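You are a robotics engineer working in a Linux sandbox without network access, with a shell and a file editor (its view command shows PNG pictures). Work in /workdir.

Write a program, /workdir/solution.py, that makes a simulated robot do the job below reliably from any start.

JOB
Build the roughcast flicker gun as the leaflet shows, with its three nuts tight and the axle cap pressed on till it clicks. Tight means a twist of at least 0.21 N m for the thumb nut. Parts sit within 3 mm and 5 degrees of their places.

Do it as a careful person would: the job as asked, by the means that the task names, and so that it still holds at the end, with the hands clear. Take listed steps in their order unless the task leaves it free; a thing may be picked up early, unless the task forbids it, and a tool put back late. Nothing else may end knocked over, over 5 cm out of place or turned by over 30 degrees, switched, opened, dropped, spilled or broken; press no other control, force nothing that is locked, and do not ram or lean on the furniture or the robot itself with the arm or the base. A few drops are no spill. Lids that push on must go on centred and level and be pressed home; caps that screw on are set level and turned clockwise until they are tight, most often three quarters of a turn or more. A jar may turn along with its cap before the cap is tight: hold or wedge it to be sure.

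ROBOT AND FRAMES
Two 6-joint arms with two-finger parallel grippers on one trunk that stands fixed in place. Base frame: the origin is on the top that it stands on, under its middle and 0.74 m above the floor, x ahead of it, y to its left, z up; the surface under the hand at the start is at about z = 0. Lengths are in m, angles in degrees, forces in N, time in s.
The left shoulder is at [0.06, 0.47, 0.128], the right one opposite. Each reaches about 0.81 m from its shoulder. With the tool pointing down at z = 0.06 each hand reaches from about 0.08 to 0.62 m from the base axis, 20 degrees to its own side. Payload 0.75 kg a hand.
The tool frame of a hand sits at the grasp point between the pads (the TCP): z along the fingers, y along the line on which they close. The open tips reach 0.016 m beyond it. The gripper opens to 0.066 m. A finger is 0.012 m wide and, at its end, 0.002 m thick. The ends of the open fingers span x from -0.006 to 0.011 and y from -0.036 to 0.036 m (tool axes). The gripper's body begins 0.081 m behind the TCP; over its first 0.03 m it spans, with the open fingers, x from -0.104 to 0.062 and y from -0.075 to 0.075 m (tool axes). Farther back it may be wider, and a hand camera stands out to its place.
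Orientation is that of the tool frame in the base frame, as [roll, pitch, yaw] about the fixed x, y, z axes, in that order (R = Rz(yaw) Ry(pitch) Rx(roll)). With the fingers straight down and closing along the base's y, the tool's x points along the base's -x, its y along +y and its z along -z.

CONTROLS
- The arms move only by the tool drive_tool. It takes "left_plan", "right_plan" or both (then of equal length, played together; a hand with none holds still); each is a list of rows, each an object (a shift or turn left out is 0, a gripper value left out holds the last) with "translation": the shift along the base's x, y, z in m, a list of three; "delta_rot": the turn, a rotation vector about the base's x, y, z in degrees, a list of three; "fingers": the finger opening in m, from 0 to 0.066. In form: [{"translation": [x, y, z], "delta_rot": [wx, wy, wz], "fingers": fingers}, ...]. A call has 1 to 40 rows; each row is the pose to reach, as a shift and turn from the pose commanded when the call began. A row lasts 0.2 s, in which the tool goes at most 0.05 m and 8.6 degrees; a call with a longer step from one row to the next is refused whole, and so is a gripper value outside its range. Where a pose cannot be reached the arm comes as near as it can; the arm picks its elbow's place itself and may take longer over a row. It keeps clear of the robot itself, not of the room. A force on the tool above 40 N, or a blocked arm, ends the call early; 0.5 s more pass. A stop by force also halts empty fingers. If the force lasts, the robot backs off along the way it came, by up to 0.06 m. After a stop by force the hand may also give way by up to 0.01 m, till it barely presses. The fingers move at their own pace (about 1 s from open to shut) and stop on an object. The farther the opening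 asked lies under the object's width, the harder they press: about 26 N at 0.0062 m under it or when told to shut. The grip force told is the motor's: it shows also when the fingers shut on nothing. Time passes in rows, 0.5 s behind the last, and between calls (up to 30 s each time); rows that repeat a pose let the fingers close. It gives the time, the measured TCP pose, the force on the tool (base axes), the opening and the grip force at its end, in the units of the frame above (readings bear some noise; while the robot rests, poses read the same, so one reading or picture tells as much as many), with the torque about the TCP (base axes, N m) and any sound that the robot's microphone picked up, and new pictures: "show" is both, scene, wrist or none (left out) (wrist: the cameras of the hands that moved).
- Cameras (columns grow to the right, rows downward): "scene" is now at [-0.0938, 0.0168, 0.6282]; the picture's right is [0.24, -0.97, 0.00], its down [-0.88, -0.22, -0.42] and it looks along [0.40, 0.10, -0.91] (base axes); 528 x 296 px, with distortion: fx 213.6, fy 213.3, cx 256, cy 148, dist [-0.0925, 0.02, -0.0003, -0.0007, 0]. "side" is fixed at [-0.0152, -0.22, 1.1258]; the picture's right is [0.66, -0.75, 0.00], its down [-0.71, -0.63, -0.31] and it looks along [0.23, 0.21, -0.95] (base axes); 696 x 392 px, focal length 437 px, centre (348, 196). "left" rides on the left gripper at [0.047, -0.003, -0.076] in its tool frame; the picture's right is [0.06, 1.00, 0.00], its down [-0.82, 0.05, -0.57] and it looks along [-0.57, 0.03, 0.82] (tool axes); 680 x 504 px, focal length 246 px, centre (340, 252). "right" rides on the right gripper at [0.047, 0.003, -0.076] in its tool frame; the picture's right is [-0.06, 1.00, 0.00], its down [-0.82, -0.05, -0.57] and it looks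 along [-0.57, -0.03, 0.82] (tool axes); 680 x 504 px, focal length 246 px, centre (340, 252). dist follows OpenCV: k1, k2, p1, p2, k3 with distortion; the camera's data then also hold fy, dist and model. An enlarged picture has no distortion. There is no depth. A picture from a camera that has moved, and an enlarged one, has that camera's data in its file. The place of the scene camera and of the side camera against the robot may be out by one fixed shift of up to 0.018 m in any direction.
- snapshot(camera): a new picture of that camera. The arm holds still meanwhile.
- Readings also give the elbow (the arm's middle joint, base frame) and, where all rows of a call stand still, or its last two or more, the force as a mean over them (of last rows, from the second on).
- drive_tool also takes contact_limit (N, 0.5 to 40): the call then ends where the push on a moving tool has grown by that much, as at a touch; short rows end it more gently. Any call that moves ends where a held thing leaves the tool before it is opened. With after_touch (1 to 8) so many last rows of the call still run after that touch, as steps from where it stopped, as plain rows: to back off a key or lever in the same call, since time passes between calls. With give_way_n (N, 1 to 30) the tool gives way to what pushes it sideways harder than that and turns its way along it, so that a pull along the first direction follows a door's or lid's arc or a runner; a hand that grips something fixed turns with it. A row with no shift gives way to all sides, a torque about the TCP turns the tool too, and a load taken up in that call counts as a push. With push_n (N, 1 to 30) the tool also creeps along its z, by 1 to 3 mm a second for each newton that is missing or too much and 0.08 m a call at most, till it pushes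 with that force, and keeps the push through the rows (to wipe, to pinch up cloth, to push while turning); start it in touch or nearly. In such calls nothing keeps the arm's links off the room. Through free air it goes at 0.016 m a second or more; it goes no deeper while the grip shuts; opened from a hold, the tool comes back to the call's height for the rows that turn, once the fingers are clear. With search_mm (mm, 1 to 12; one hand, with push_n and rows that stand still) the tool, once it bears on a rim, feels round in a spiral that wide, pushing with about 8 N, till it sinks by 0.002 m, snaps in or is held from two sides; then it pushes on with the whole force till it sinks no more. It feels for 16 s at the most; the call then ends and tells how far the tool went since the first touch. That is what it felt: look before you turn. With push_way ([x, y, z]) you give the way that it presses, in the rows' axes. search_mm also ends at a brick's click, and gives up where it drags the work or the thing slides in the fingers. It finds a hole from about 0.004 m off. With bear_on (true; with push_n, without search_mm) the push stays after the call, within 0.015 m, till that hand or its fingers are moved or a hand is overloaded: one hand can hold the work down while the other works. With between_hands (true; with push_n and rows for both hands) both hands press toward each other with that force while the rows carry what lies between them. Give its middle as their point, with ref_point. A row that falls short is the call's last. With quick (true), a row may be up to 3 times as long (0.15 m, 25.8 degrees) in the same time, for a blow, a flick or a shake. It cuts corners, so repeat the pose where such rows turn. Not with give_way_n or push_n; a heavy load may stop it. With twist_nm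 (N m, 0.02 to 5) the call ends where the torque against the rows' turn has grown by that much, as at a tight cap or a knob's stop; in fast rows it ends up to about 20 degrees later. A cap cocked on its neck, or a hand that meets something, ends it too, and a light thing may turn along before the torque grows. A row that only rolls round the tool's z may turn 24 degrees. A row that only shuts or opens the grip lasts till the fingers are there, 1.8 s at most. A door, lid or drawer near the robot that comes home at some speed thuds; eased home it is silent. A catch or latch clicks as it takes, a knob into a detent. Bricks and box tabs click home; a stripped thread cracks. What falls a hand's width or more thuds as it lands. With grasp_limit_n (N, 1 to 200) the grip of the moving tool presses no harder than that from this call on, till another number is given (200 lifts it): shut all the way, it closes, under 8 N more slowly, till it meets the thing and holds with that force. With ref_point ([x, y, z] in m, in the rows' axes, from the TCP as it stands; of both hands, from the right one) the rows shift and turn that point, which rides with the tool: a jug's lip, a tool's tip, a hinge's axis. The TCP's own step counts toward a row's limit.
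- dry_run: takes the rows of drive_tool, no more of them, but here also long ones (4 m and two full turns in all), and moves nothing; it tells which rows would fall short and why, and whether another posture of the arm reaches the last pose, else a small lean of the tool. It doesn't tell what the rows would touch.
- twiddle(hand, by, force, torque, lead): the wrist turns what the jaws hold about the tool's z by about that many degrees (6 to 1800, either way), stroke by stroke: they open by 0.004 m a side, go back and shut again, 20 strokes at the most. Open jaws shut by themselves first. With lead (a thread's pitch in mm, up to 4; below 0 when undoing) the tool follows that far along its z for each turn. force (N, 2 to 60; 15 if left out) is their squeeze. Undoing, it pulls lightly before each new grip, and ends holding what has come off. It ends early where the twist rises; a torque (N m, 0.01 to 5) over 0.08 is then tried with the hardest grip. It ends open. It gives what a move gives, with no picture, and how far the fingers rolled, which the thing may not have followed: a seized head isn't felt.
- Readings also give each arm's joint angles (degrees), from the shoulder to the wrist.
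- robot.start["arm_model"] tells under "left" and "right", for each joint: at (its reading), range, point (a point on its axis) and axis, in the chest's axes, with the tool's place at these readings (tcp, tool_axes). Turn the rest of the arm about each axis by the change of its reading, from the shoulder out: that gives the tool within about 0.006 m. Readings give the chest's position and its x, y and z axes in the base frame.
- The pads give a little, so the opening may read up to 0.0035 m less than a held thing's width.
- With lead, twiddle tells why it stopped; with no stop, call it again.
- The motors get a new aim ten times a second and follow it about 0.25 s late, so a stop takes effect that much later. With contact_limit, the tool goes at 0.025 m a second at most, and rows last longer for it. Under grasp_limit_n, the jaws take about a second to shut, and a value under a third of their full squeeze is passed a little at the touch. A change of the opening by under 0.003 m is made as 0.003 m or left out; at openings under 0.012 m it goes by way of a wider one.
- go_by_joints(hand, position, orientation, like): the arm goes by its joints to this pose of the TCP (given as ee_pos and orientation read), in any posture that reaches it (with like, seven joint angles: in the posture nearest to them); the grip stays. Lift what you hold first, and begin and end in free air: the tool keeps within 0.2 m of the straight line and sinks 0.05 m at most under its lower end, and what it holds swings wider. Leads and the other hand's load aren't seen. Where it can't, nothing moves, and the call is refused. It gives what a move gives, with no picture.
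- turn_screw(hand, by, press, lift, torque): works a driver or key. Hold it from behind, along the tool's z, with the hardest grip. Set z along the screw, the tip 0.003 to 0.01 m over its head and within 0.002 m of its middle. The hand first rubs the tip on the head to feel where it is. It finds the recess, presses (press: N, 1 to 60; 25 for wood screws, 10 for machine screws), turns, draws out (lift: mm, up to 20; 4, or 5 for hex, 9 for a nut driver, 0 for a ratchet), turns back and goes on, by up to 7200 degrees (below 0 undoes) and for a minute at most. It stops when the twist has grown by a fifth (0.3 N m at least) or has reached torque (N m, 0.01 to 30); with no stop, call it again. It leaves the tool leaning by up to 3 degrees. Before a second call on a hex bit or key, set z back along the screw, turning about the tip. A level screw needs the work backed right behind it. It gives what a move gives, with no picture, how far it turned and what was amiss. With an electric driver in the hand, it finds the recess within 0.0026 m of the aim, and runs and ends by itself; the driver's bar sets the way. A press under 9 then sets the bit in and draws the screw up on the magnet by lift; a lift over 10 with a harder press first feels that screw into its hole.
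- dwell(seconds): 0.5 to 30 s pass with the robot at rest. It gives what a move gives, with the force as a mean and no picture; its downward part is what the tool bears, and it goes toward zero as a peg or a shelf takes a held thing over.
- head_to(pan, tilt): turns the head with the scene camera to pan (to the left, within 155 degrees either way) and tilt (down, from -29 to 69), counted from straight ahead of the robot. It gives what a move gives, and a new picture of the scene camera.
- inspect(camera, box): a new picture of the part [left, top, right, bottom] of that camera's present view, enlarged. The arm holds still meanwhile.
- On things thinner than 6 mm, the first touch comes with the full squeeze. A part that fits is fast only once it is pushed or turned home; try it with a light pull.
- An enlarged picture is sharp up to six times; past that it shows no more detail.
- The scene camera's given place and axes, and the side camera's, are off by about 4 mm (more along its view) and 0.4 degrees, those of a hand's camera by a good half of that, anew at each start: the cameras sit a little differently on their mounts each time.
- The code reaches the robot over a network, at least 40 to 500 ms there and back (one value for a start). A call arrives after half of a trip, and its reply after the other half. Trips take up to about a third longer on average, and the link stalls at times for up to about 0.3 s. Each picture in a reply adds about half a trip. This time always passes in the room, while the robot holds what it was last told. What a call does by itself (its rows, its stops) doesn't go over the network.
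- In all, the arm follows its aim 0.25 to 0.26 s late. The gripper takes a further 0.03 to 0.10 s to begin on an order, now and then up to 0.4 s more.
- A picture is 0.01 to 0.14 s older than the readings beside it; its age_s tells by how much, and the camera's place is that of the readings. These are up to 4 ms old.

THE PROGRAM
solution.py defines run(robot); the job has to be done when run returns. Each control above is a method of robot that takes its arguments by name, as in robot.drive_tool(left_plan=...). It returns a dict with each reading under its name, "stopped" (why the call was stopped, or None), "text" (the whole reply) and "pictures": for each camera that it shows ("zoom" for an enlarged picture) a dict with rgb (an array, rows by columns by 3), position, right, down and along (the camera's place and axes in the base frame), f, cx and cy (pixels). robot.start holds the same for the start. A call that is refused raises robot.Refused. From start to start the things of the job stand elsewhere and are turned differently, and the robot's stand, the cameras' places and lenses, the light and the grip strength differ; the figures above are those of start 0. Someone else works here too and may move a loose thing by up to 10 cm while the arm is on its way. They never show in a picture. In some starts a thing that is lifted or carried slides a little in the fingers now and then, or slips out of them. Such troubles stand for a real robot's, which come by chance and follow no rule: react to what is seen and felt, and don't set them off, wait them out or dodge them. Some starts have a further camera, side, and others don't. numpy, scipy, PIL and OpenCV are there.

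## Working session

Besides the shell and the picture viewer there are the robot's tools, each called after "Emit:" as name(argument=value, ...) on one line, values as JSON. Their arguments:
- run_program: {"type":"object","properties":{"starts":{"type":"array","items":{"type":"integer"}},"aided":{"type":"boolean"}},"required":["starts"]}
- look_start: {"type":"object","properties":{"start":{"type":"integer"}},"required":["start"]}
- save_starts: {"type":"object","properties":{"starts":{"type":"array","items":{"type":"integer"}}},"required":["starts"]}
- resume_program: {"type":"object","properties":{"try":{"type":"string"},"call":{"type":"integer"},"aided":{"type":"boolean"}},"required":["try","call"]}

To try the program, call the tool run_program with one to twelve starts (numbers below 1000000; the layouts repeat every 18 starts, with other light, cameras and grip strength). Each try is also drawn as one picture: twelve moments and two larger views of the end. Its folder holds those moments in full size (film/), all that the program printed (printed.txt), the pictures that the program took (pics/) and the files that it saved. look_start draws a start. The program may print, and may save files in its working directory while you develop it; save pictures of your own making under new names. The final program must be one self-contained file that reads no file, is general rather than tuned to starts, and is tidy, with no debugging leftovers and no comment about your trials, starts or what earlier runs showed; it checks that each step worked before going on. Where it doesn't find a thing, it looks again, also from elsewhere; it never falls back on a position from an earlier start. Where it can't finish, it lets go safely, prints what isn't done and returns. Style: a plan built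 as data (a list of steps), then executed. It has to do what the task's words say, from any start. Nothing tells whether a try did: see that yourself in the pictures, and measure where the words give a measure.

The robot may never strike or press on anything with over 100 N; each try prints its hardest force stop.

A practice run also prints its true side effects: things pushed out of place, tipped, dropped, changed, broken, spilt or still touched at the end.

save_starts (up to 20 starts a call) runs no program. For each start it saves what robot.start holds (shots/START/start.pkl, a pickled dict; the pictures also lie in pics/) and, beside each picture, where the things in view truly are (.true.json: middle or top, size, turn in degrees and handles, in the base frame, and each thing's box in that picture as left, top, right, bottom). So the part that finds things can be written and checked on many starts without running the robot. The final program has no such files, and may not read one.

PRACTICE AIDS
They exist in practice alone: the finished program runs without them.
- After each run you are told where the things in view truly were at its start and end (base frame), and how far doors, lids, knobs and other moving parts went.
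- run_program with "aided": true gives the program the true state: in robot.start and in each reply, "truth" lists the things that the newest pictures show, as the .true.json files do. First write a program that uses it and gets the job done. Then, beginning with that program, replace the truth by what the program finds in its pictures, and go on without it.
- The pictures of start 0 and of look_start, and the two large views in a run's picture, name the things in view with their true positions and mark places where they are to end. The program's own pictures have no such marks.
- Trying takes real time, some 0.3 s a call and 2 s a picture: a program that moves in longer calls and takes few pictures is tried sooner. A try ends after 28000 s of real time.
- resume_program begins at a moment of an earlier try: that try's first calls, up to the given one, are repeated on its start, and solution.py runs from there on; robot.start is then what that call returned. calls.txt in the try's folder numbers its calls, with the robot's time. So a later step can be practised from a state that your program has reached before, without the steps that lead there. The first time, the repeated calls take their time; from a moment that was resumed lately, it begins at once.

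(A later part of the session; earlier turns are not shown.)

Emit:
run_program(starts=[30,31,32,33,34,35,44], aided=true)

```text
start 30: the program ran to its end; ended at 1203 s after 802 calls; force stops 0; side effects: none; picture: runs/035_start30/film.png
truly, at the start (base frame, m): flicker gun frame middle [0.319, 0.144, 0.085], turned -97.0 degrees; square shaft middle [0.315, 0.56, 0.092], turned -90.0 degrees; spring comb wheel middle [0.265, 0.32, 0.009], turned -90.0 degrees; nylon spacer middle [0.463, -0.229, 0.006], turned -23.0 degrees; spring comb wheel middle [0.248, 0.457, 0.009], turned -90.0 degrees; nylon spacer middle [0.29, -0.251, 0.006], turned -108.0 degrees; spring comb wheel middle [0.249, -0.047, 0.009], turned -86.0 degrees; nylon spacer middle [0.215, -0.28, 0.006], turned 101.0 degrees; spring comb wheel middle [0.191, -0.181, 0.009], turned -108.0 degrees; flicker bar middle [0.38, 0.56, 0.07], turned -90.0 degrees; wooden carrying handle middle [0.236, 0.559, 0.056], turned 120.0 degrees; curved hood middle [0.42, -0.105, 0.056], turned -84.0 degrees; upper side plate middle [0.426, 0.374, 0.013], turned -93.0 degrees; crank middle [0.473, 0.092, 0.025], turned -80.0 degrees; thumb nut middle [0.122, 0.089, 0.007], turned 20.0 degrees; thumb nut middle [0.148, -0.037, 0.007], turned 73.0 degrees
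truly, at the end (base frame, m): flicker gun frame middle [0.32, 0.147, 0.085], turned -97.0 degrees; square shaft middle [0.316, 0.142, 0.082], turned 177.0 degrees; spring comb wheel middle [0.316, 0.142, 0.016], turned -93.0 degrees; nylon spacer middle [0.316, 0.143, 0.031], turned -108.0 degrees; spring comb wheel middle [0.317, 0.142, 0.076], turned -93.0 degrees; nylon spacer middle [0.317, 0.142, 0.091], turned -169.0 degrees; spring comb wheel middle [0.316, 0.142, 0.046], turned -94.0 degrees; nylon spacer middle [0.317, 0.142, 0.061], turned -3.0 degrees; spring comb wheel middle [0.316, 0.142, 0.106], turned -93.0 degrees; flicker bar middle [0.321, 0.082, 0.06], turned -164.0 degrees; wooden carrying handle middle [0.4, 0.217, 0.06], turned 75.0 degrees; curved hood middle [0.314, 0.131, 0.06], turned -97.0 degrees; upper side plate middle [0.321, 0.147, 0.13], turned -97.0 degrees; crank middle [0.314, 0.111, 0.168], turned -93.0 degrees; thumb nut middle [0.234, 0.071, 0.128], turned 180.0 degrees; thumb nut middle [0.401, 0.217, 0.128], turned -43.0 degrees
DONE
wall 1198 cpu 197 calls 802

start 31: the program ran to its end; ended at 1647 s after 780 calls; force stops 0; side effects: none; picture: runs/035_start31/film.png
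truly, at the start (base frame, m): flicker gun frame middle [0.372, 0.039, 0.085], turned -83.0 degrees; square shaft middle [0.315, 0.46, 0.092], turned -90.0 degrees; spring comb wheel middle [0.265, 0.22, 0.009], turned -90.0 degrees; nylon spacer middle [0.425, -0.336, 0.006], turned -157.0 degrees; spring comb wheel middle [0.144, 0.31, 0.009], turned 93.0 degrees; nylon spacer middle [0.283, -0.45, 0.006], turned 89.0 degrees; spring comb wheel middle [0.254, -0.165, 0.009], turned -97.0 degrees; nylon spacer middle [0.395, -0.448, 0.006], turned 103.0 degrees; spring comb wheel middle [0.143, -0.313, 0.009], turned 176.0 degrees; flicker bar middle [0.38, 0.46, 0.07], turned -90.0 degrees; wooden carrying handle middle [0.471, 0.542, 0.029], turned -2.0 degrees; curved hood middle [0.429, -0.206, 0.056], turned -87.0 degrees; upper side plate middle [0.424, 0.296, 0.013], turned -92.0 degrees; crank middle [0.584, 0.277, 0.025], turned 142.0 degrees; thumb nut middle [0.229, 0.036, 0.007], turned -89.0 degrees; thumb nut middle [0.141, 0.011, 0.007], turned 33.0 degrees
truly, at the end (base frame, m): flicker gun frame middle [0.372, 0.039, 0.085], turned -83.0 degrees; square shaft middle [0.369, 0.033, 0.082], turned -172.0 degrees; spring comb wheel middle [0.37, 0.033, 0.016], turned -82.0 degrees; nylon spacer middle [0.37, 0.033, 0.031], turned 112.0 degrees; spring comb wheel middle [0.37, 0.034, 0.076], turned -82.0 degrees; nylon spacer middle [0.369, 0.034, 0.091], turned 161.0 degrees; spring comb wheel middle [0.37, 0.033, 0.046], turned -82.0 degrees; nylon spacer middle [0.369, 0.034, 0.061], turned 22.0 degrees; spring comb wheel middle [0.369, 0.033, 0.106], turned -83.0 degrees; flicker bar middle [0.38, 0.46, 0.07], turned -94.0 degrees; wooden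 carrying handle middle [0.471, 0.542, 0.029], turned -2.0 degrees; curved hood middle [0.429, -0.206, 0.056], turned -87.0 degrees; upper side plate middle [0.424, 0.296, 0.013], turned -92.0 degrees; crank middle [0.137, -0.108, 0.025], turned -128.0 degrees; thumb nut middle [0.229, 0.036, 0.007], turned -89.0 degrees; thumb nut middle [0.141, 0.011, 0.007], turned 33.0 degrees
third spacer: the spacer is not where it was
handle: the handle has moved
handle: the fingers did not close on the handle
handle: no handle is to be seen
handle: no handle is to be seen
handle: the handle is not where it was
handle: the handle is not where it was
handle: the handle is not where it was
handle: the handle is not where it was
step 10 Trouble('it failed 8 times')
wall 1492 cpu 623 calls 780

start 32: the program ran to its end; ended at 1773 s after 912 calls; force stops 0; side effects: none; picture: runs/035_start32/film.png
truly, at the start (base frame, m): flicker gun frame middle [0.354, 0.034, 0.085], turned -92.0 degrees; square shaft middle [0.315, 0.46, 0.092], turned -90.0 degrees; spring comb wheel middle [0.272, 0.214, 0.009], turned -83.0 degrees; nylon spacer middle [0.413, -0.371, 0.006], turned 134.0 degrees; spring comb wheel middle [0.137, 0.195, 0.009], turned 96.0 degrees; nylon spacer middle [0.335, -0.336, 0.006], turned -168.0 degrees; spring comb wheel middle [0.265, -0.139, 0.009], turned -93.0 degrees; nylon spacer middle [0.485, -0.468, 0.006], turned -172.0 degrees; spring comb wheel middle [0.142, -0.293, 0.009], turned 130.0 degrees; flicker bar middle [0.38, 0.46, 0.07], turned -90.0 degrees; wooden carrying handle middle [0.478, 0.449, 0.07], turned 80.0 degrees; curved hood middle [0.423, -0.195, 0.056], turned -87.0 degrees; upper side plate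 middle [0.439, 0.29, 0.013], turned -90.0 degrees; crank middle [0.491, 0.049, 0.025], turned -89.0 degrees; thumb nut middle [0.189, -0.05, 0.007], turned -9.0 degrees; thumb nut middle [0.284, 0.331, 0.007], turned 108.0 degrees
truly, at the end (base frame, m): flicker gun frame middle [0.373, 0.039, 0.085], turned -102.0 degrees; square shaft middle [0.369, 0.035, 0.082], turned 168.0 degrees; spring comb wheel middle [0.368, 0.035, 0.016], turned -102.0 degrees; nylon spacer middle [0.368, 0.035, 0.061], turned 169.0 degrees; spring comb wheel middle [0.368, 0.035, 0.046], turned 78.0 degrees; nylon spacer middle [0.368, 0.034, 0.091], turned 105.0 degrees; spring comb wheel middle [0.369, 0.035, 0.076], turned -102.0 degrees; nylon spacer middle [0.368, 0.035, 0.031], turned -115.0 degrees; spring comb wheel middle [0.369, 0.035, 0.106], turned -12.0 degrees; flicker bar middle [0.368, -0.025, 0.06], turned -177.0 degrees; wooden carrying handle middle [0.459, 0.103, 0.06], turned 56.0 degrees; curved hood middle [0.365, 0.026, 0.06], turned -102.0 degrees; upper side plate middle [0.372, 0.038, 0.13], turned -102.0 degrees; crank middle [0.362, 0.004, 0.167], turned -102.0 degrees; thumb nut middle [0.434, 0.001, 0.128], turned -43.0 degrees; thumb nut middle [0.46, 0.102, 0.128], turned 33.0 degrees
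third wheel: the wheel is not where it was
handle: the handle has moved
tighten the second nut: the nut slid out of the fingers
tighten the second nut: the nut slid out of the fingers
DONE
wall 1557 cpu 210 calls 912

start 33: the program ran to its end; ended at 1585 s after 849 calls; force stops 0; side effects: none; picture: runs/035_start33/film.png
truly, at the start (base frame, m): flicker gun frame middle [0.341, 0.043, 0.085], turned -84.0 degrees; square shaft middle [0.315, 0.46, 0.092], turned -90.0 degrees; spring comb wheel middle [0.262, 0.242, 0.009], turned -91.0 degrees; nylon spacer middle [0.47, -0.399, 0.006], turned -111.0 degrees; spring comb wheel middle [0.065, 0.315, 0.009], turned 92.0 degrees; nylon spacer middle [0.148, -0.144, 0.006], turned 126.0 degrees; spring comb wheel middle [0.254, -0.14, 0.009], turned -82.0 degrees; nylon spacer middle [0.098, -0.275, 0.006], turned 105.0 degrees; spring comb wheel middle [0.316, -0.457, 0.009], turned -5.0 degrees; flicker bar middle [0.38, 0.46, 0.07], turned -90.0 degrees; wooden carrying handle middle [0.563, 0.36, 0.056], turned -178.0 degrees; curved hood middle [0.426, -0.259, 0.056], turned -97.0 degrees; upper side plate middle [0.423, 0.281, 0.013], turned -91.0 degrees; crank middle [0.485, -0.007, 0.025], turned -90.0 degrees; thumb nut middle [0.192, 0.085, 0.007], turned -107.0 degrees; thumb nut middle [0.166, 0.218, 0.007], turned 22.0 degrees
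truly, at the end (base frame, m): flicker gun frame middle [0.34, 0.051, 0.085], turned -78.0 degrees; square shaft middle [0.337, 0.046, 0.082], turned -168.0 degrees; spring comb wheel middle [0.337, 0.046, 0.016], turned -78.0 degrees; nylon spacer middle [0.337, 0.046, 0.061], turned -71.0 degrees; spring comb wheel middle [0.338, 0.045, 0.106], turned 12.0 degrees; nylon spacer middle [0.337, 0.046, 0.031], turned 175.0 degrees; spring comb wheel middle [0.338, 0.046, 0.046], turned -169.0 degrees; nylon spacer middle [0.337, 0.046, 0.091], turned -19.0 degrees; spring comb wheel middle [0.337, 0.046, 0.076], turned 102.0 degrees; wooden carrying handle middle [0.393, 0.144, 0.06], turned 156.0 degrees; curved hood middle [0.338, 0.035, 0.06], turned -78.0 degrees; upper side plate middle [0.34, 0.051, 0.13], turned -78.0 degrees; crank middle [0.344, 0.014, 0.167], turned -77.0 degrees; thumb nut middle [0.411, 0.041, 0.128], turned -127.0 degrees; thumb nut middle [0.393, 0.144, 0.128], turned -3.0 degrees; thumb nut middle [0.282, -0.048, 0.128], turned 15.0 degrees
tighten the first nut: the nut slid out of the fingers
DONE
wall 1473 cpu 202 calls 849

start 34: the program ran to its end; ended at 1445 s after 879 calls; force stops 0; side effects: none; picture: runs/035_start34/film.png
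truly, at the start (base frame, m): flicker gun frame middle [0.337, 0.031, 0.085], turned -91.0 degrees; square shaft middle [0.315, 0.46, 0.092], turned -90.0 degrees; spring comb wheel middle [0.101, 0.137, 0.009], turned 18.0 degrees; nylon spacer middle [0.3, -0.174, 0.006], turned -85.0 degrees; spring comb wheel middle [0.257, 0.29, 0.009], turned 82.0 degrees; nylon spacer middle [0.433, -0.274, 0.006], turned 94.0 degrees; spring comb wheel middle [0.119, -0.147, 0.009], turned 9.0 degrees; nylon spacer middle [0.233, -0.111, 0.006], turned -21.0 degrees; spring comb wheel middle [0.288, -0.315, 0.009], turned 128.0 degrees; flicker bar middle [0.38, 0.46, 0.07], turned -90.0 degrees; wooden carrying handle middle [0.531, 0.483, 0.056], turned 34.0 degrees; curved hood middle [0.563, -0.359, 0.056], turned 87.0 degrees; upper side plate middle [0.439, 0.29, 0.013], turned -90.0 degrees; crank middle [0.468, -0.057, 0.025], turned -101.0 degrees; thumb nut middle [0.356, -0.137, 0.007], turned 117.0 degrees; thumb nut middle [0.161, -0.01, 0.007], turned 43.0 degrees
truly, at the end (base frame, m): flicker gun frame middle [0.326, 0.025, 0.085], turned -84.0 degrees; square shaft middle [0.323, 0.02, 0.082], turned -174.0 degrees; spring comb wheel middle [0.323, 0.02, 0.046], turned 97.0 degrees; nylon spacer middle [0.322, 0.02, 0.061], turned -67.0 degrees; spring comb wheel middle [0.323, 0.02, 0.016], turned 96.0 degrees; spring comb wheel middle [0.323, 0.019, 0.076], turned 7.0 degrees; nylon spacer middle [0.322, 0.021, 0.091], turned 47.0 degrees; spring comb wheel middle [0.322, 0.02, 0.106], turned -84.0 degrees; flicker bar middle [0.341, -0.038, 0.06], turned -159.0 degrees; wooden carrying handle middle [0.388, 0.113, 0.06], turned -5.0 degrees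; curved hood middle [0.322, 0.01, 0.06], turned -84.0 degrees; upper side plate middle [0.327, 0.025, 0.13], turned -84.0 degrees; crank middle [0.326, -0.012, 0.167], turned -84.0 degrees; thumb nut middle [0.258, -0.068, 0.128], turned -114.0 degrees; thumb nut middle [0.388, 0.112, 0.128], turned 142.0 degrees; thumb nut middle [0.395, 0.008, 0.128], turned -9.0 degrees
set on the second nut: the nut is not where it was
tighten the third nut: the nut slid out of the fingers
DONE
wall 1323 cpu 204 calls 879

start 35: the program ran to its end; ended at 1654 s after 848 calls; force stops 0; side effects: none; picture: runs/035_start35/film.png
truly, at the start (base frame, m): flicker gun frame middle [0.34, 0.039, 0.085], turned -93.0 degrees; square shaft middle [0.315, 0.46, 0.092], turned -90.0 degrees; spring comb wheel middle [0.262, 0.257, 0.009], turned -91.0 degrees; nylon spacer middle [0.191, -0.186, 0.006], turned -14.0 degrees; spring comb wheel middle [0.215, 0.454, 0.009], turned -163.0 degrees; nylon spacer middle [0.168, -0.381, 0.006], turned 103.0 degrees; spring comb wheel middle [0.292, -0.138, 0.009], turned -98.0 degrees; nylon spacer middle [0.398, -0.151, 0.006], turned 125.0 degrees; spring comb wheel middle [0.265, -0.27, 0.009], turned -90.0 degrees; flicker bar middle [0.38, 0.46, 0.07], turned -90.0 degrees; wooden carrying handle middle [0.341, 0.534, 0.056], turned -57.0 degrees; curved hood middle [0.538, -0.419, 0.056], turned -106.0 degrees; upper side plate middle [0.433, 0.284, 0.013], turned -92.0 degrees; crank middle [0.478, 0.076, 0.025], turned -98.0 degrees; thumb nut middle [0.111, 0.025, 0.007], turned -159.0 degrees; thumb nut middle [0.142, 0.187, 0.007], turned -18.0 degrees
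truly, at the end (base frame, m): flicker gun frame middle [0.34, 0.041, 0.085], turned -93.0 degrees; square shaft middle [0.335, 0.036, 0.082], turned 177.0 degrees; spring comb wheel middle [0.335, 0.036, 0.016], turned -93.0 degrees; nylon spacer middle [0.336, 0.036, 0.061], turned -125.0 degrees; spring comb wheel middle [0.336, 0.036, 0.106], turned -93.0 degrees; nylon spacer middle [0.336, 0.036, 0.091], turned -94.0 degrees; spring comb wheel middle [0.336, 0.036, 0.046], turned -93.0 degrees; nylon spacer middle [0.335, 0.036, 0.031], turned 120.0 degrees; spring comb wheel middle [0.335, 0.036, 0.076], turned 178.0 degrees; flicker bar middle [0.345, -0.023, 0.06], turned -174.0 degrees; wooden carrying handle middle [0.414, 0.117, 0.06], turned -112.0 degrees; curved hood middle [0.333, 0.026, 0.06], turned -93.0 degrees; upper side plate middle [0.34, 0.042, 0.13], turned -93.0 degrees; crank middle [0.334, 0.004, 0.167], turned -93.0 degrees; thumb nut middle [0.406, 0.014, 0.128], turned -102.0 degrees; thumb nut middle [0.414, 0.117, 0.128], turned -78.0 degrees
DONE
wall 1455 cpu 179 calls 848

start 44: the program ran to its end; ended at 1760 s after 1041 calls; force stops 0; side effects: none; picture: runs/035_start44/film.png
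truly, at the start (base frame, m): flicker gun frame middle [0.36, 0.033, 0.085], turned -93.0 degrees; square shaft middle [0.315, 0.46, 0.092], turned -90.0 degrees; spring comb wheel middle [0.228, 0.222, 0.009], turned -77.0 degrees; nylon spacer middle [0.208, -0.239, 0.006], turned -77.0 degrees; spring comb wheel middle [0.08, 0.317, 0.009], turned -158.0 degrees; nylon spacer middle [0.103, -0.358, 0.006], turned 162.0 degrees; spring comb wheel middle [0.273, -0.141, 0.009], turned -86.0 degrees; nylon spacer middle [0.302, -0.295, 0.006], turned -91.0 degrees; spring comb wheel middle [0.094, -0.245, 0.009], turned -168.0 degrees; flicker bar middle [0.38, 0.46, 0.07], turned -90.0 degrees; wooden carrying handle middle [0.304, 0.551, 0.056], turned -102.0 degrees; curved hood middle [0.432, -0.204, 0.056], turned -88.0 degrees; upper side plate middle [0.429, 0.289, 0.013], turned -88.0 degrees; crank middle [0.498, 0.06, 0.025], turned -92.0 degrees; thumb nut middle [0.082, -0.115, 0.007], turned -46.0 degrees; thumb nut middle [0.122, 0.059, 0.007], turned 115.0 degrees
truly, at the end (base frame, m): flicker gun frame middle [0.358, 0.036, 0.085], turned -87.0 degrees; square shaft middle [0.354, 0.03, 0.082], turned -175.0 degrees; spring comb wheel middle [0.354, 0.03, 0.016], turned -85.0 degrees; nylon spacer middle [0.354, 0.03, 0.031], turned -178.0 degrees; spring comb wheel middle [0.354, 0.03, 0.106], turned 94.0 degrees; nylon spacer middle [0.354, 0.03, 0.091], turned -60.0 degrees; spring comb wheel middle [0.354, 0.03, 0.046], turned -87.0 degrees; nylon spacer middle [0.354, 0.03, 0.061], turned -118.0 degrees; spring comb wheel middle [0.354, 0.03, 0.076], turned -177.0 degrees; flicker bar middle [0.37, -0.027, 0.06], turned -163.0 degrees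; wooden carrying handle middle [0.424, 0.12, 0.06], turned 132.0 degrees; curved hood middle [0.354, 0.02, 0.06], turned -87.0 degrees; upper side plate middle [0.358, 0.036, 0.13], turned -87.0 degrees; crank middle [0.356, -0.002, 0.167], turned -86.0 degrees; thumb nut middle [0.286, -0.054, 0.128], turned -36.0 degrees; thumb nut middle [0.424, 0.12, 0.128], turned 81.0 degrees
tighten the third nut: the nut slid out of the fingers
press the cap home: no click was heard
press the cap home: no click was heard
press the cap home: no click was heard
press the cap home: no click was heard
press the cap home: no click was heard
press the cap home: no click was heard
press the cap home: no click was heard
press the cap home: no click was heard
step 22 Trouble('it failed 8 times')
wall 1660 cpu 234 calls 1041
```

```bash
cd /workdir && wc -l src/*.py && cat src/j_job.py
```

```text
  204 src/a_geometry.py
   62 src/b_parts.py
  278 src/c_vision.py
  260 src/d_arm.py
  113 src/e_rig.py
  143 src/f_survey.py
   72 src/g_space.py
  198 src/h_grips.py
  222 src/i_worker.py
  357 src/j_job.py
 1909 total
# ---------------------------------------------------------------- the job

TIGHT, ATTEMPTS = 0.32, 8
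NUT_OPENING, NUT_GATE = 52, GATE * (0.4, 1, 1, 0.4, 1, 1)


class Job(Worker):
    """The actions that the steps of the plan name."""

    def __init__(self, robot):
        super().__init__(robot)
        self.whim, self.clicked = 0.0, False

    def do(self, step):
        upset = False
        for attempt in range(ATTEMPTS):
            try:
                self.whim = attempt
                if upset and self.bench.all('fitted'):
                    self.free_hands()
                    self.look_around()
                return getattr(self, step.action)(step)
            except Trouble as trouble:
                print('%s: %s' % (step.name, trouble))
                TRACE('TROUBLE', step.name, trouble)
                upset = not isinstance(trouble, Moved)
                if isinstance(trouble, Lost):
                    self.forget_held()
        raise Trouble('it failed %d times' % ATTEMPTS)

    def forget_held(self):
        for arm in list(self.held):
            self.bench.things.remove(self.held.pop(arm)[0])

    def get_ready(self, step):
        view = self.rig.prepare()
        self.bench.walls = find_walls(view)
        survey(view, self.bench.things, STANDS)
        if not self.bench.all('fitted'):
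            raise Trouble('the frame is not to be seen')

    def stage(self, step):
        """Moves a part aside now if the gun would be in the way of taking it when its turn comes."""
        turn_of = next(k for k, s in enumerate(PLAN) if s.kind == step.kind and s.action == 'mount')
        later = self.bench.ahead([s for s in PLAN[:turn_of] if s.action == 'mount'])
        for thing in self.bench.all('loose', step.kind):
            hold = later.choose(thing, later.seat(PLAN[turn_of]), PLAN[turn_of].top)
            if not hold or hold.cost > 5:
                self.bring(thing, PLAN[turn_of], later, hold.cost if hold else np.inf)

    def bring(self, thing, step, later, limit):
        way = self.bench.detour(thing, step, later, limit, self.whim)
        TRACE('detour', thing.kind, limit, way and (way[0].arm.side, way[0].cost, way[1]))
        if way:
            self.take(way[0])
            self.put_down(way[0].arm, way[1])
        return bool(way)

    def pick(self, step):
        """Takes a part for a step; one that no single hold brings to its seat is first put somewhere handier."""
        def best_hold():
            holds = [self.bench.choose(t, self.bench.seat(step), step.top, self.whim) for t in self.bench.all('loose', step.kind)]
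            return min(filter(None, holds), key=lambda hold: hold.cost, default=None)

        if not self.bench.all('loose', step.kind):
            self.look_around()
        if not self.bench.all('loose', step.kind):
            self.search(step.kind)
        hold = best_hold()
        for _ in range(3):
            thing, cost = (hold.thing, hold.cost) if hold else (self.bench.all('loose', step.kind)[0], np.inf)
            if cost < 7 + self.whim or not self.bring(thing, step, self.bench, cost):
                break
            hold = best_hold()
        if not hold:
            raise Trouble('there is no way to take it')
        TRACE('==', step.name, hold.arm.side, hold.cost, hold.thing.pose, hold.grip, hold.spin, hold.drop)
        self.take(hold)
        return hold

    def find_guide(self, arm, step, hover, shunned):
        """Looks at the held part, and at the tip that it is to go over from a place where nothing hides that."""
        thing, place = self.held[arm]
        if step.guide is None:
            self.travel(arm, hover)
            self.inspect_held(arm)
            return True
        if step.guide == 'shaft':
            guide, spot, doubt = self.bench.all('fitted', 'shaft')[0], (0, 0, SHAFT_TOP - BASE_TOP), (1.5, 1.5, 0.5, 0.3, 0.3, 4)
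        elif step.guide == 'frame':
            guide, spot, doubt = self.bench.frame, (*step.at, step.mouths[0]), (2, 2, 0.5, 0.1, 0.1, 1)
        else:
            guide = Thing(step.guide, self.bench.frame.pose @ shift(*step.at))
            spot, doubt = (0, 0, step.top), (1.5, 1.5, 0.5, 0.01, 0.01, 0.01)
        ring = apply(guide.pose, np.r_[circle(10, 0, n=8), circle(10, -12, n=8)] + spot)
        space, load, options = self.bench.space(arm), self.load(arm), []
        for radius, angle in itertools.product((0, 20, 35, 50, 70, 100), range(0, 360, 30)):
            tool = shift(*polar(radius, angle)) @ hover
            cost = strain(arm, [tool]) + radius / 25 + 5 * sum(norm((tool - other)[:3, 3]) < 30 for other in shunned)
            if cost < np.inf:
                seen = arm.glance(arm.flaws.solve(tool)).clear(ring, arm.jaws(tool) + [(thing.shape, tool @ place)], 25)
                options.append((cost - 12 * seen.mean(), tool))
        tool = next((T for _, T in sorted(options, key=lambda o: o[0]) if space.gap(arm.flaws.solve(T), load) > 10), hover)
        self.travel(arm, tool)
        shunned.append(tool)
        wide = arm.look()
        self.inspect_held(arm, wide)
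        found = self.sight(arm, guide, doubt, spot, wide)
        if found.likely and guide.kind == 'shaft':
            self.bench.shift_gun(shift(*apply(guide.pose, spot)), shift(*apply(found.pose, spot)))
            guide.pose = found.pose
        elif found.likely:
            self.bench.shift_gun(guide.pose @ shift(*spot), found.pose @ shift(*spot))
        return found.likely

    def enter(self, arm, mouth, wiggle, free):
        """Lowers the held part through a mouth. Where it meets the rim it wiggles; what is on its guide is stirred too."""
        def at(z, aside=(0, 0), roll=0):
            return arm.flaws.solve(self.carry(arm, shift(*aside, z) @ mouth)) + (0, 0, 0, 0, 0, wiggle * roll)

        ways = [[at(1), at(-3), at(-6)], [at(-7, roll=s) for s in (1, -1, 1, -1, 0)]]
        for radius in () if free else (3, 4, 5):
            ways.append([at(-6, polar(radius, 45 * k), (-1) ** k) for k in range(9)] + [at(-7)])
        for _ in range(3):
            arm.play([at(13) - GATE] * free + [at(13), at(9), at(5)], free=free)
            TRACE('above', untwist(inv(mouth) @ self.part(arm)))
            for way in ways:
                arm.play(way, free=False)
                TRACE('peck', untwist(inv(mouth) @ self.part(arm)), arm.force)
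                if (self.part(arm) - mouth)[2, 3] < -3.5 - (not free):
                    return True
            arm.play([at(4), at(14)], free=False)
        return False

    def lower(self, arm, seat, drop, mouth):
        """Lets the held part down its guide to a height over its seat; tells whether it is safely on."""
        for _ in range(2):
            reply = arm.move(self.carry(arm, shift(z=drop - 1) @ seat), 5, free=False, contact_limit=12)
            TRACE('down', untwist(inv(seat) @ self.part(arm)), arm.force, reply['stopped'])
            miss = (self.part(arm) - seat)[:3, 3]
            if miss[2] < drop + 4 or not reply['stopped']:
                break
        return miss[2] < max(drop + 6, mouth - seat[2, 3] - 12) and norm(miss[:2]) < 4.5

    def thread(self, step, hold):
        """Brings the held part over its guide and down it. Gives the seat."""
        arm, shunned = hold.arm, []
        for _ in range(5):
            self.locate_gun(arm)
            hover = self.carry(arm, shift(z=step.top + HOVER - step.seat) @ self.bench.seat(step, hold.spin))
            if not self.find_guide(arm, step, hover, shunned):
                continue
            seat = self.bench.seat(step, hold.spin)
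            arm.move(self.carry(arm, shift(z=step.top + 12 - step.seat) @ seat), 15)
            if all(self.enter(arm, shift(z=mouth - step.seat) @ seat, step.wiggle, k == 0) for k, mouth in enumerate(step.mouths)):
                seat = upright(*seat[:3, 3], yaw_of(self.bench.frame.pose) + hold.spin)
                if self.lower(arm, seat, hold.drop, step.mouths[-1]):
                    return seat
            arm.move(self.carry(arm, shift(z=step.top + HOVER - step.seat) @ seat), 10, free=False)
        raise Trouble('it does not go on')

    def mount(self, step):
        hold = self.pick(step)
        arm, thing = hold.arm, hold.thing
        try:
            seat, placed = self.thread(step, hold), True
        except Lost:
            seat, placed = self.bench.seat(step, hold.spin), False
        if placed and step.kind == 'cap':
            self.push(arm, self.carry(arm, seat), 22)
        self.release(arm, seat, 'fitted')
        self.rise(arm)
        self.check_seat(step, arm, thing, placed)

    def check_seat(self, step, arm, thing, placed):
        """Sees that a part is on its seat. One that was placed there and cannot be made out must not turn up elsewhere."""
        seat, hanging = thing.pose, raised(thing.pose, np.arange(12, step.top - step.seat, 10))
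        found = self.sight(arm, thing, (1, 1, 2, 0.5, 0.5, GRIPS[step.kind].play), rivals=hanging)
        miss = (found.pose - seat)[:3, 3]
        TRACE('seated', step.name, apart(step.kind, seat, found.pose), found.merit)
        if found.likely and norm(miss) < 6:
            if found.sure and step.kind in ('shaft', 'nut', 'cap'):
                thing.pose = found.pose
        elif found.sure and miss[2] > 6:
            thing.pose, thing.state = found.pose, 'loose'
            raise Trouble('the %s hangs above its seat' % step.kind)
        else:
            self.bench.things.remove(thing)
            self.look_around()
            if not placed or sum(t.kind == step.kind for t in self.bench.things) == LOOKS[step.kind].count:
                raise Trouble('the %s is not on its seat' % step.kind)
            self.bench.things.append(thing)

    def push(self, arm, tool, depth):
        """Pushes the cap down from a pose of the tool, harder and harder, till it clicks."""
        self.rig.heard = ''
        for z in range(4, depth, 4):
            reply = arm.play([arm.flaws.solve(shift(z=-z) @ tool)], 3, free=False)
            TRACE('press', z, untwist(inv(tool) @ arm.tool), arm.force, self.rig.heard)
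            if self.clicked or reply['stopped']:
                break
            self.clicked = 'snap' in self.rig.heard or 'click' in self.rig.heard
        arm.move(tool, 8, free=False)

    def over(self, point, height):
        """The arm that stands most upright over a point of the gun, and its tool's pose that far above the point."""
        options = []
        for arm in self.arms:
            heading = np.degrees(np.arctan2(*(point - SHOULDER[arm.side])[1::-1]))
            tool = arm.leant(shift(*point) @ pointing(heading) @ shift(z=-height), height)
            options.append((180 - tilt_of(tool) + strain(arm, [tool]) + abs(arm.tool - tool)[:3, 3].max() / 200, arm, tool))
        return min(options, key=lambda o: o[0])[1:]

    def press(self, step):
        """Presses the cap with the shut fingertips, unless it has clicked already."""
        if self.clicked:
            return
        cap = self.bench.all('fitted', 'cap')[0]
        arm, tool = self.over(apply(cap.pose, (0, 0, cap.shape.high[2])), 16)
        tool = tool @ shift(x=-3)
        self.park(*(other for other in self.arms if other is not arm))
        self.travel(arm, arm.leant(shift(z=25) @ tool))
        arm.grip(0)
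        arm.move(shift(z=4) @ tool, 6, rest=1)
        self.push(arm, tool, 45)
        self.rise(arm)
        if not self.clicked:
            raise Trouble('no click was heard')

    def regrip(self, arm, nut, roll, squeeze):
        """Takes a nut on its rod anew, with the wrist's axis through it and as upright as the reach allows."""
        arm.play([arm.goal], fingers=NUT_OPENING, rest=1, free=False)
        arm.play([arm.goal - NUT_GATE], free=False)
        arm.regain()
        arm.roll(roll - NUT_GATE[5] - arm.goal[5])
        found = self.sight(arm, nut, (1.5, 1.5, 1.5, 0.2, 0.2, 7))
        if found.likely:
            self.bench.shift_gun(shift(*nut.pose[:3, 3]), shift(*found.pose[:3, 3]))
            nut.pose = upright(*found.pose[:3, 3], yaw_of(found.pose))
        posture = np.r_[arm.flaws.solve(self.nut_grip(arm, nut))[:5], roll]
        for _ in range(3):
            arm.play([posture - NUT_GATE, posture], rest=1)
            TRACE('regrip', untwist(inv(arm.flaws.tool(posture)) @ arm.tool)[:3], 180 - tilt_of(arm.tool))
            if norm((arm.tool - arm.flaws.tool(posture))[:3, 3]) < 2.5:
                break
        arm.grip(0, grasp_limit_n=squeeze)
        if abs(arm.width - GRIPS['nut'].width) > 4.5:
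            raise Trouble('the fingers did not close on the nut')

    @staticmethod
    def nut_grip(arm, nut):
        middle = apply(nut.pose, (0, 0, 9))
        heading = np.degrees(np.arctan2(*(middle - SHOULDER[arm.side])[1::-1]))
        tool = arm.leant(shift(*middle) @ pointing(heading) @ shift(z=-9.5), 9.5)
        return tool @ shift(z=(tilt_of(tool) - 180) / 5)

    def screw(self, step):
        """Runs a nut down with whole strokes of the wrist, then tightens it by small steps."""
        rod_top = apply(self.bench.frame.pose, (*step.at, ROD_TOP))
        nut = min(self.bench.all('fitted', 'nut'), key=lambda t: norm(t.pose[:3, 3] - rod_top))
        arm, idle, last = self.over(rod_top, 0)[0], [], np.inf
        self.park(*(other for other in self.arms if other is not arm))
        arm.grip(NUT_OPENING)
        self.travel(arm, arm.leant(shift(z=45) @ self.nut_grip(arm, nut)))
        arm.move(self.nut_grip(arm, nut), 10, free=False)
        try:
            for _ in range(14):
                self.regrip(arm, nut, -165, LIGHT_GRIP)
                height, usual = nut.pose[2, 3] - step.seat, np.median(idle or [0.1])
                near, stalled, last = height < 1.8 * PITCH, last - height < 0.3 * PITCH, height
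                if self.stroke(arm, nut, near, usual) and not stalled:
                    idle.append(arm.torque)
                elif near and self.tighten(arm, nut, usual):
                    return
        finally:
            arm.grip(NUT_OPENING)
            self.rise(arm)
        raise Trouble('the nut does not get tight')

    @staticmethod
    def stroke(arm, nut, near, idle):
        """Turns the wrist to its end, bit by bit near the nut's seat; tells whether the nut ran freely."""
        for end in range(-110, 166, 55) if near else [165]:
            start = arm.q[5]
            reply = arm.roll(end - arm.goal[5], 8.5 if near else 23.5, twist_nm=0.16 if near else 0.35)
            nut.pose = nut.pose @ turn('z', start - arm.q[5])
            TRACE('stroke', arm.q[5], arm.torque, arm.width, arm.force, bool(reply['stopped']))
            if abs(arm.width - GRIPS['nut'].width) > 4.5:
                raise Trouble('the nut slid out of the fingers')
            if reply['stopped'] or arm.torque > idle + 0.16:
                return False
        return True

    def tighten(self, arm, nut, idle):
        """Turns by small steps with the hardest grip; tells whether the twist, beyond the idle one, says tight."""
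        self.regrip(arm, nut, -35, FULL_GRIP)
        twists = []
        for _ in range(14):
            arm.roll(4)
            twists.append(arm.torque - idle)
            TRACE('tighten', '%.2f' % arm.torque)
            if min(twists[-2:]) > TIGHT and len(twists) > 1:
                return True
        return np.median(sorted(twists)[-5:]) > TIGHT - 0.06

    def finish(self, step):
        self.park(*self.arms)

    def let_go(self):
        with contextlib.suppress(Trouble):
            self.free_hands()
        for arm in list(self.held):
            with contextlib.suppress(Trouble):
                arm.move(shift(z=-apply(arm.tool, self.load(arm))[:, 2].min()) @ arm.tool, 5, free=False, contact_limit=8)
                self.release(arm, self.part(arm), 'loose')
                self.rise(arm)


AXLE, ON_SHAFT, ON_ROD = (0, 0), ('shaft', AXLE_TOP, [SHAFT_TOP]), ('rod', ROD_TOP, [ROD_TOP])
PLAN = [
    Step('calibrate and find the parts', 'get_ready'),
    Step('bring the crank within reach', 'stage', 'crank'),
    Step('square shaft', 'mount', 'shaft', AXLE, 4, 'frame', AXLE_TOP, [AXLE_TOP]),
    Step('first wheel', 'mount', 'wheel', AXLE, 7, *ON_SHAFT),
    Step('first spacer', 'mount', 'spacer', AXLE, 25, *ON_SHAFT),
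    Step('second wheel', 'mount', 'wheel', AXLE, 37, *ON_SHAFT),
    Step('second spacer', 'mount', 'spacer', AXLE, 55, *ON_SHAFT),
    Step('third wheel', 'mount', 'wheel', AXLE, 67, *ON_SHAFT),
    Step('third spacer', 'mount', 'spacer', AXLE, 85, *ON_SHAFT),
    Step('fourth wheel', 'mount', 'wheel', AXLE, 97, *ON_SHAFT),
    Step('handle', 'mount', 'handle', ROD_A, 4, 'frame', ROD_TOP, [ROD_TOP, THREAD_END]),
    Step('flicker bar', 'mount', 'bar', PIN_D, 4, 'frame', PIN_TOP + 20, [PIN_TOP]),
    Step('hood', 'mount', 'hood', AXLE, 4, None, AXLE_TOP, [ROD_TOP, THREAD_END], wiggle=1.2),
    Step('upper plate', 'mount', 'plate', AXLE, 117, None, AXLE_TOP, [SHAFT_TOP, ROD_TOP], wiggle=2),
    Step('set on the first nut', 'mount', 'nut', ROD_A, 129, *ON_ROD),
    Step('tighten the first nut', 'screw', 'nut', ROD_A, 121),
    Step('set on the second nut', 'mount', 'nut', ROD_B, 129, *ON_ROD),
    Step('tighten the second nut', 'screw', 'nut', ROD_B, 121),
    Step('set on the third nut', 'mount', 'nut', ROD_C, 129, *ON_ROD),
    Step('tighten the third nut', 'screw', 'nut', ROD_C, 121),
    Step('crank', 'mount', 'crank', AXLE, 143, *ON_SHAFT),
    Step('axle cap', 'mount', 'cap', AXLE, 160, 'axle', AXLE_TOP, [AXLE_TOP]),
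    Step('press the cap home', 'press'),
    Step('take the hands away', 'finish'),
]


def run(robot):
    job = Job(robot)
    for k, step in enumerate(PLAN):
        try:
            job.do(step)
        except Exception as trouble:
            job.let_go()
            print('Stopped at "%s": %s. Not done: %s.' % (step.name, trouble, ', '.join(s.name for s in PLAN[k:])))
            return
    print('The flicker gun is built.')
```

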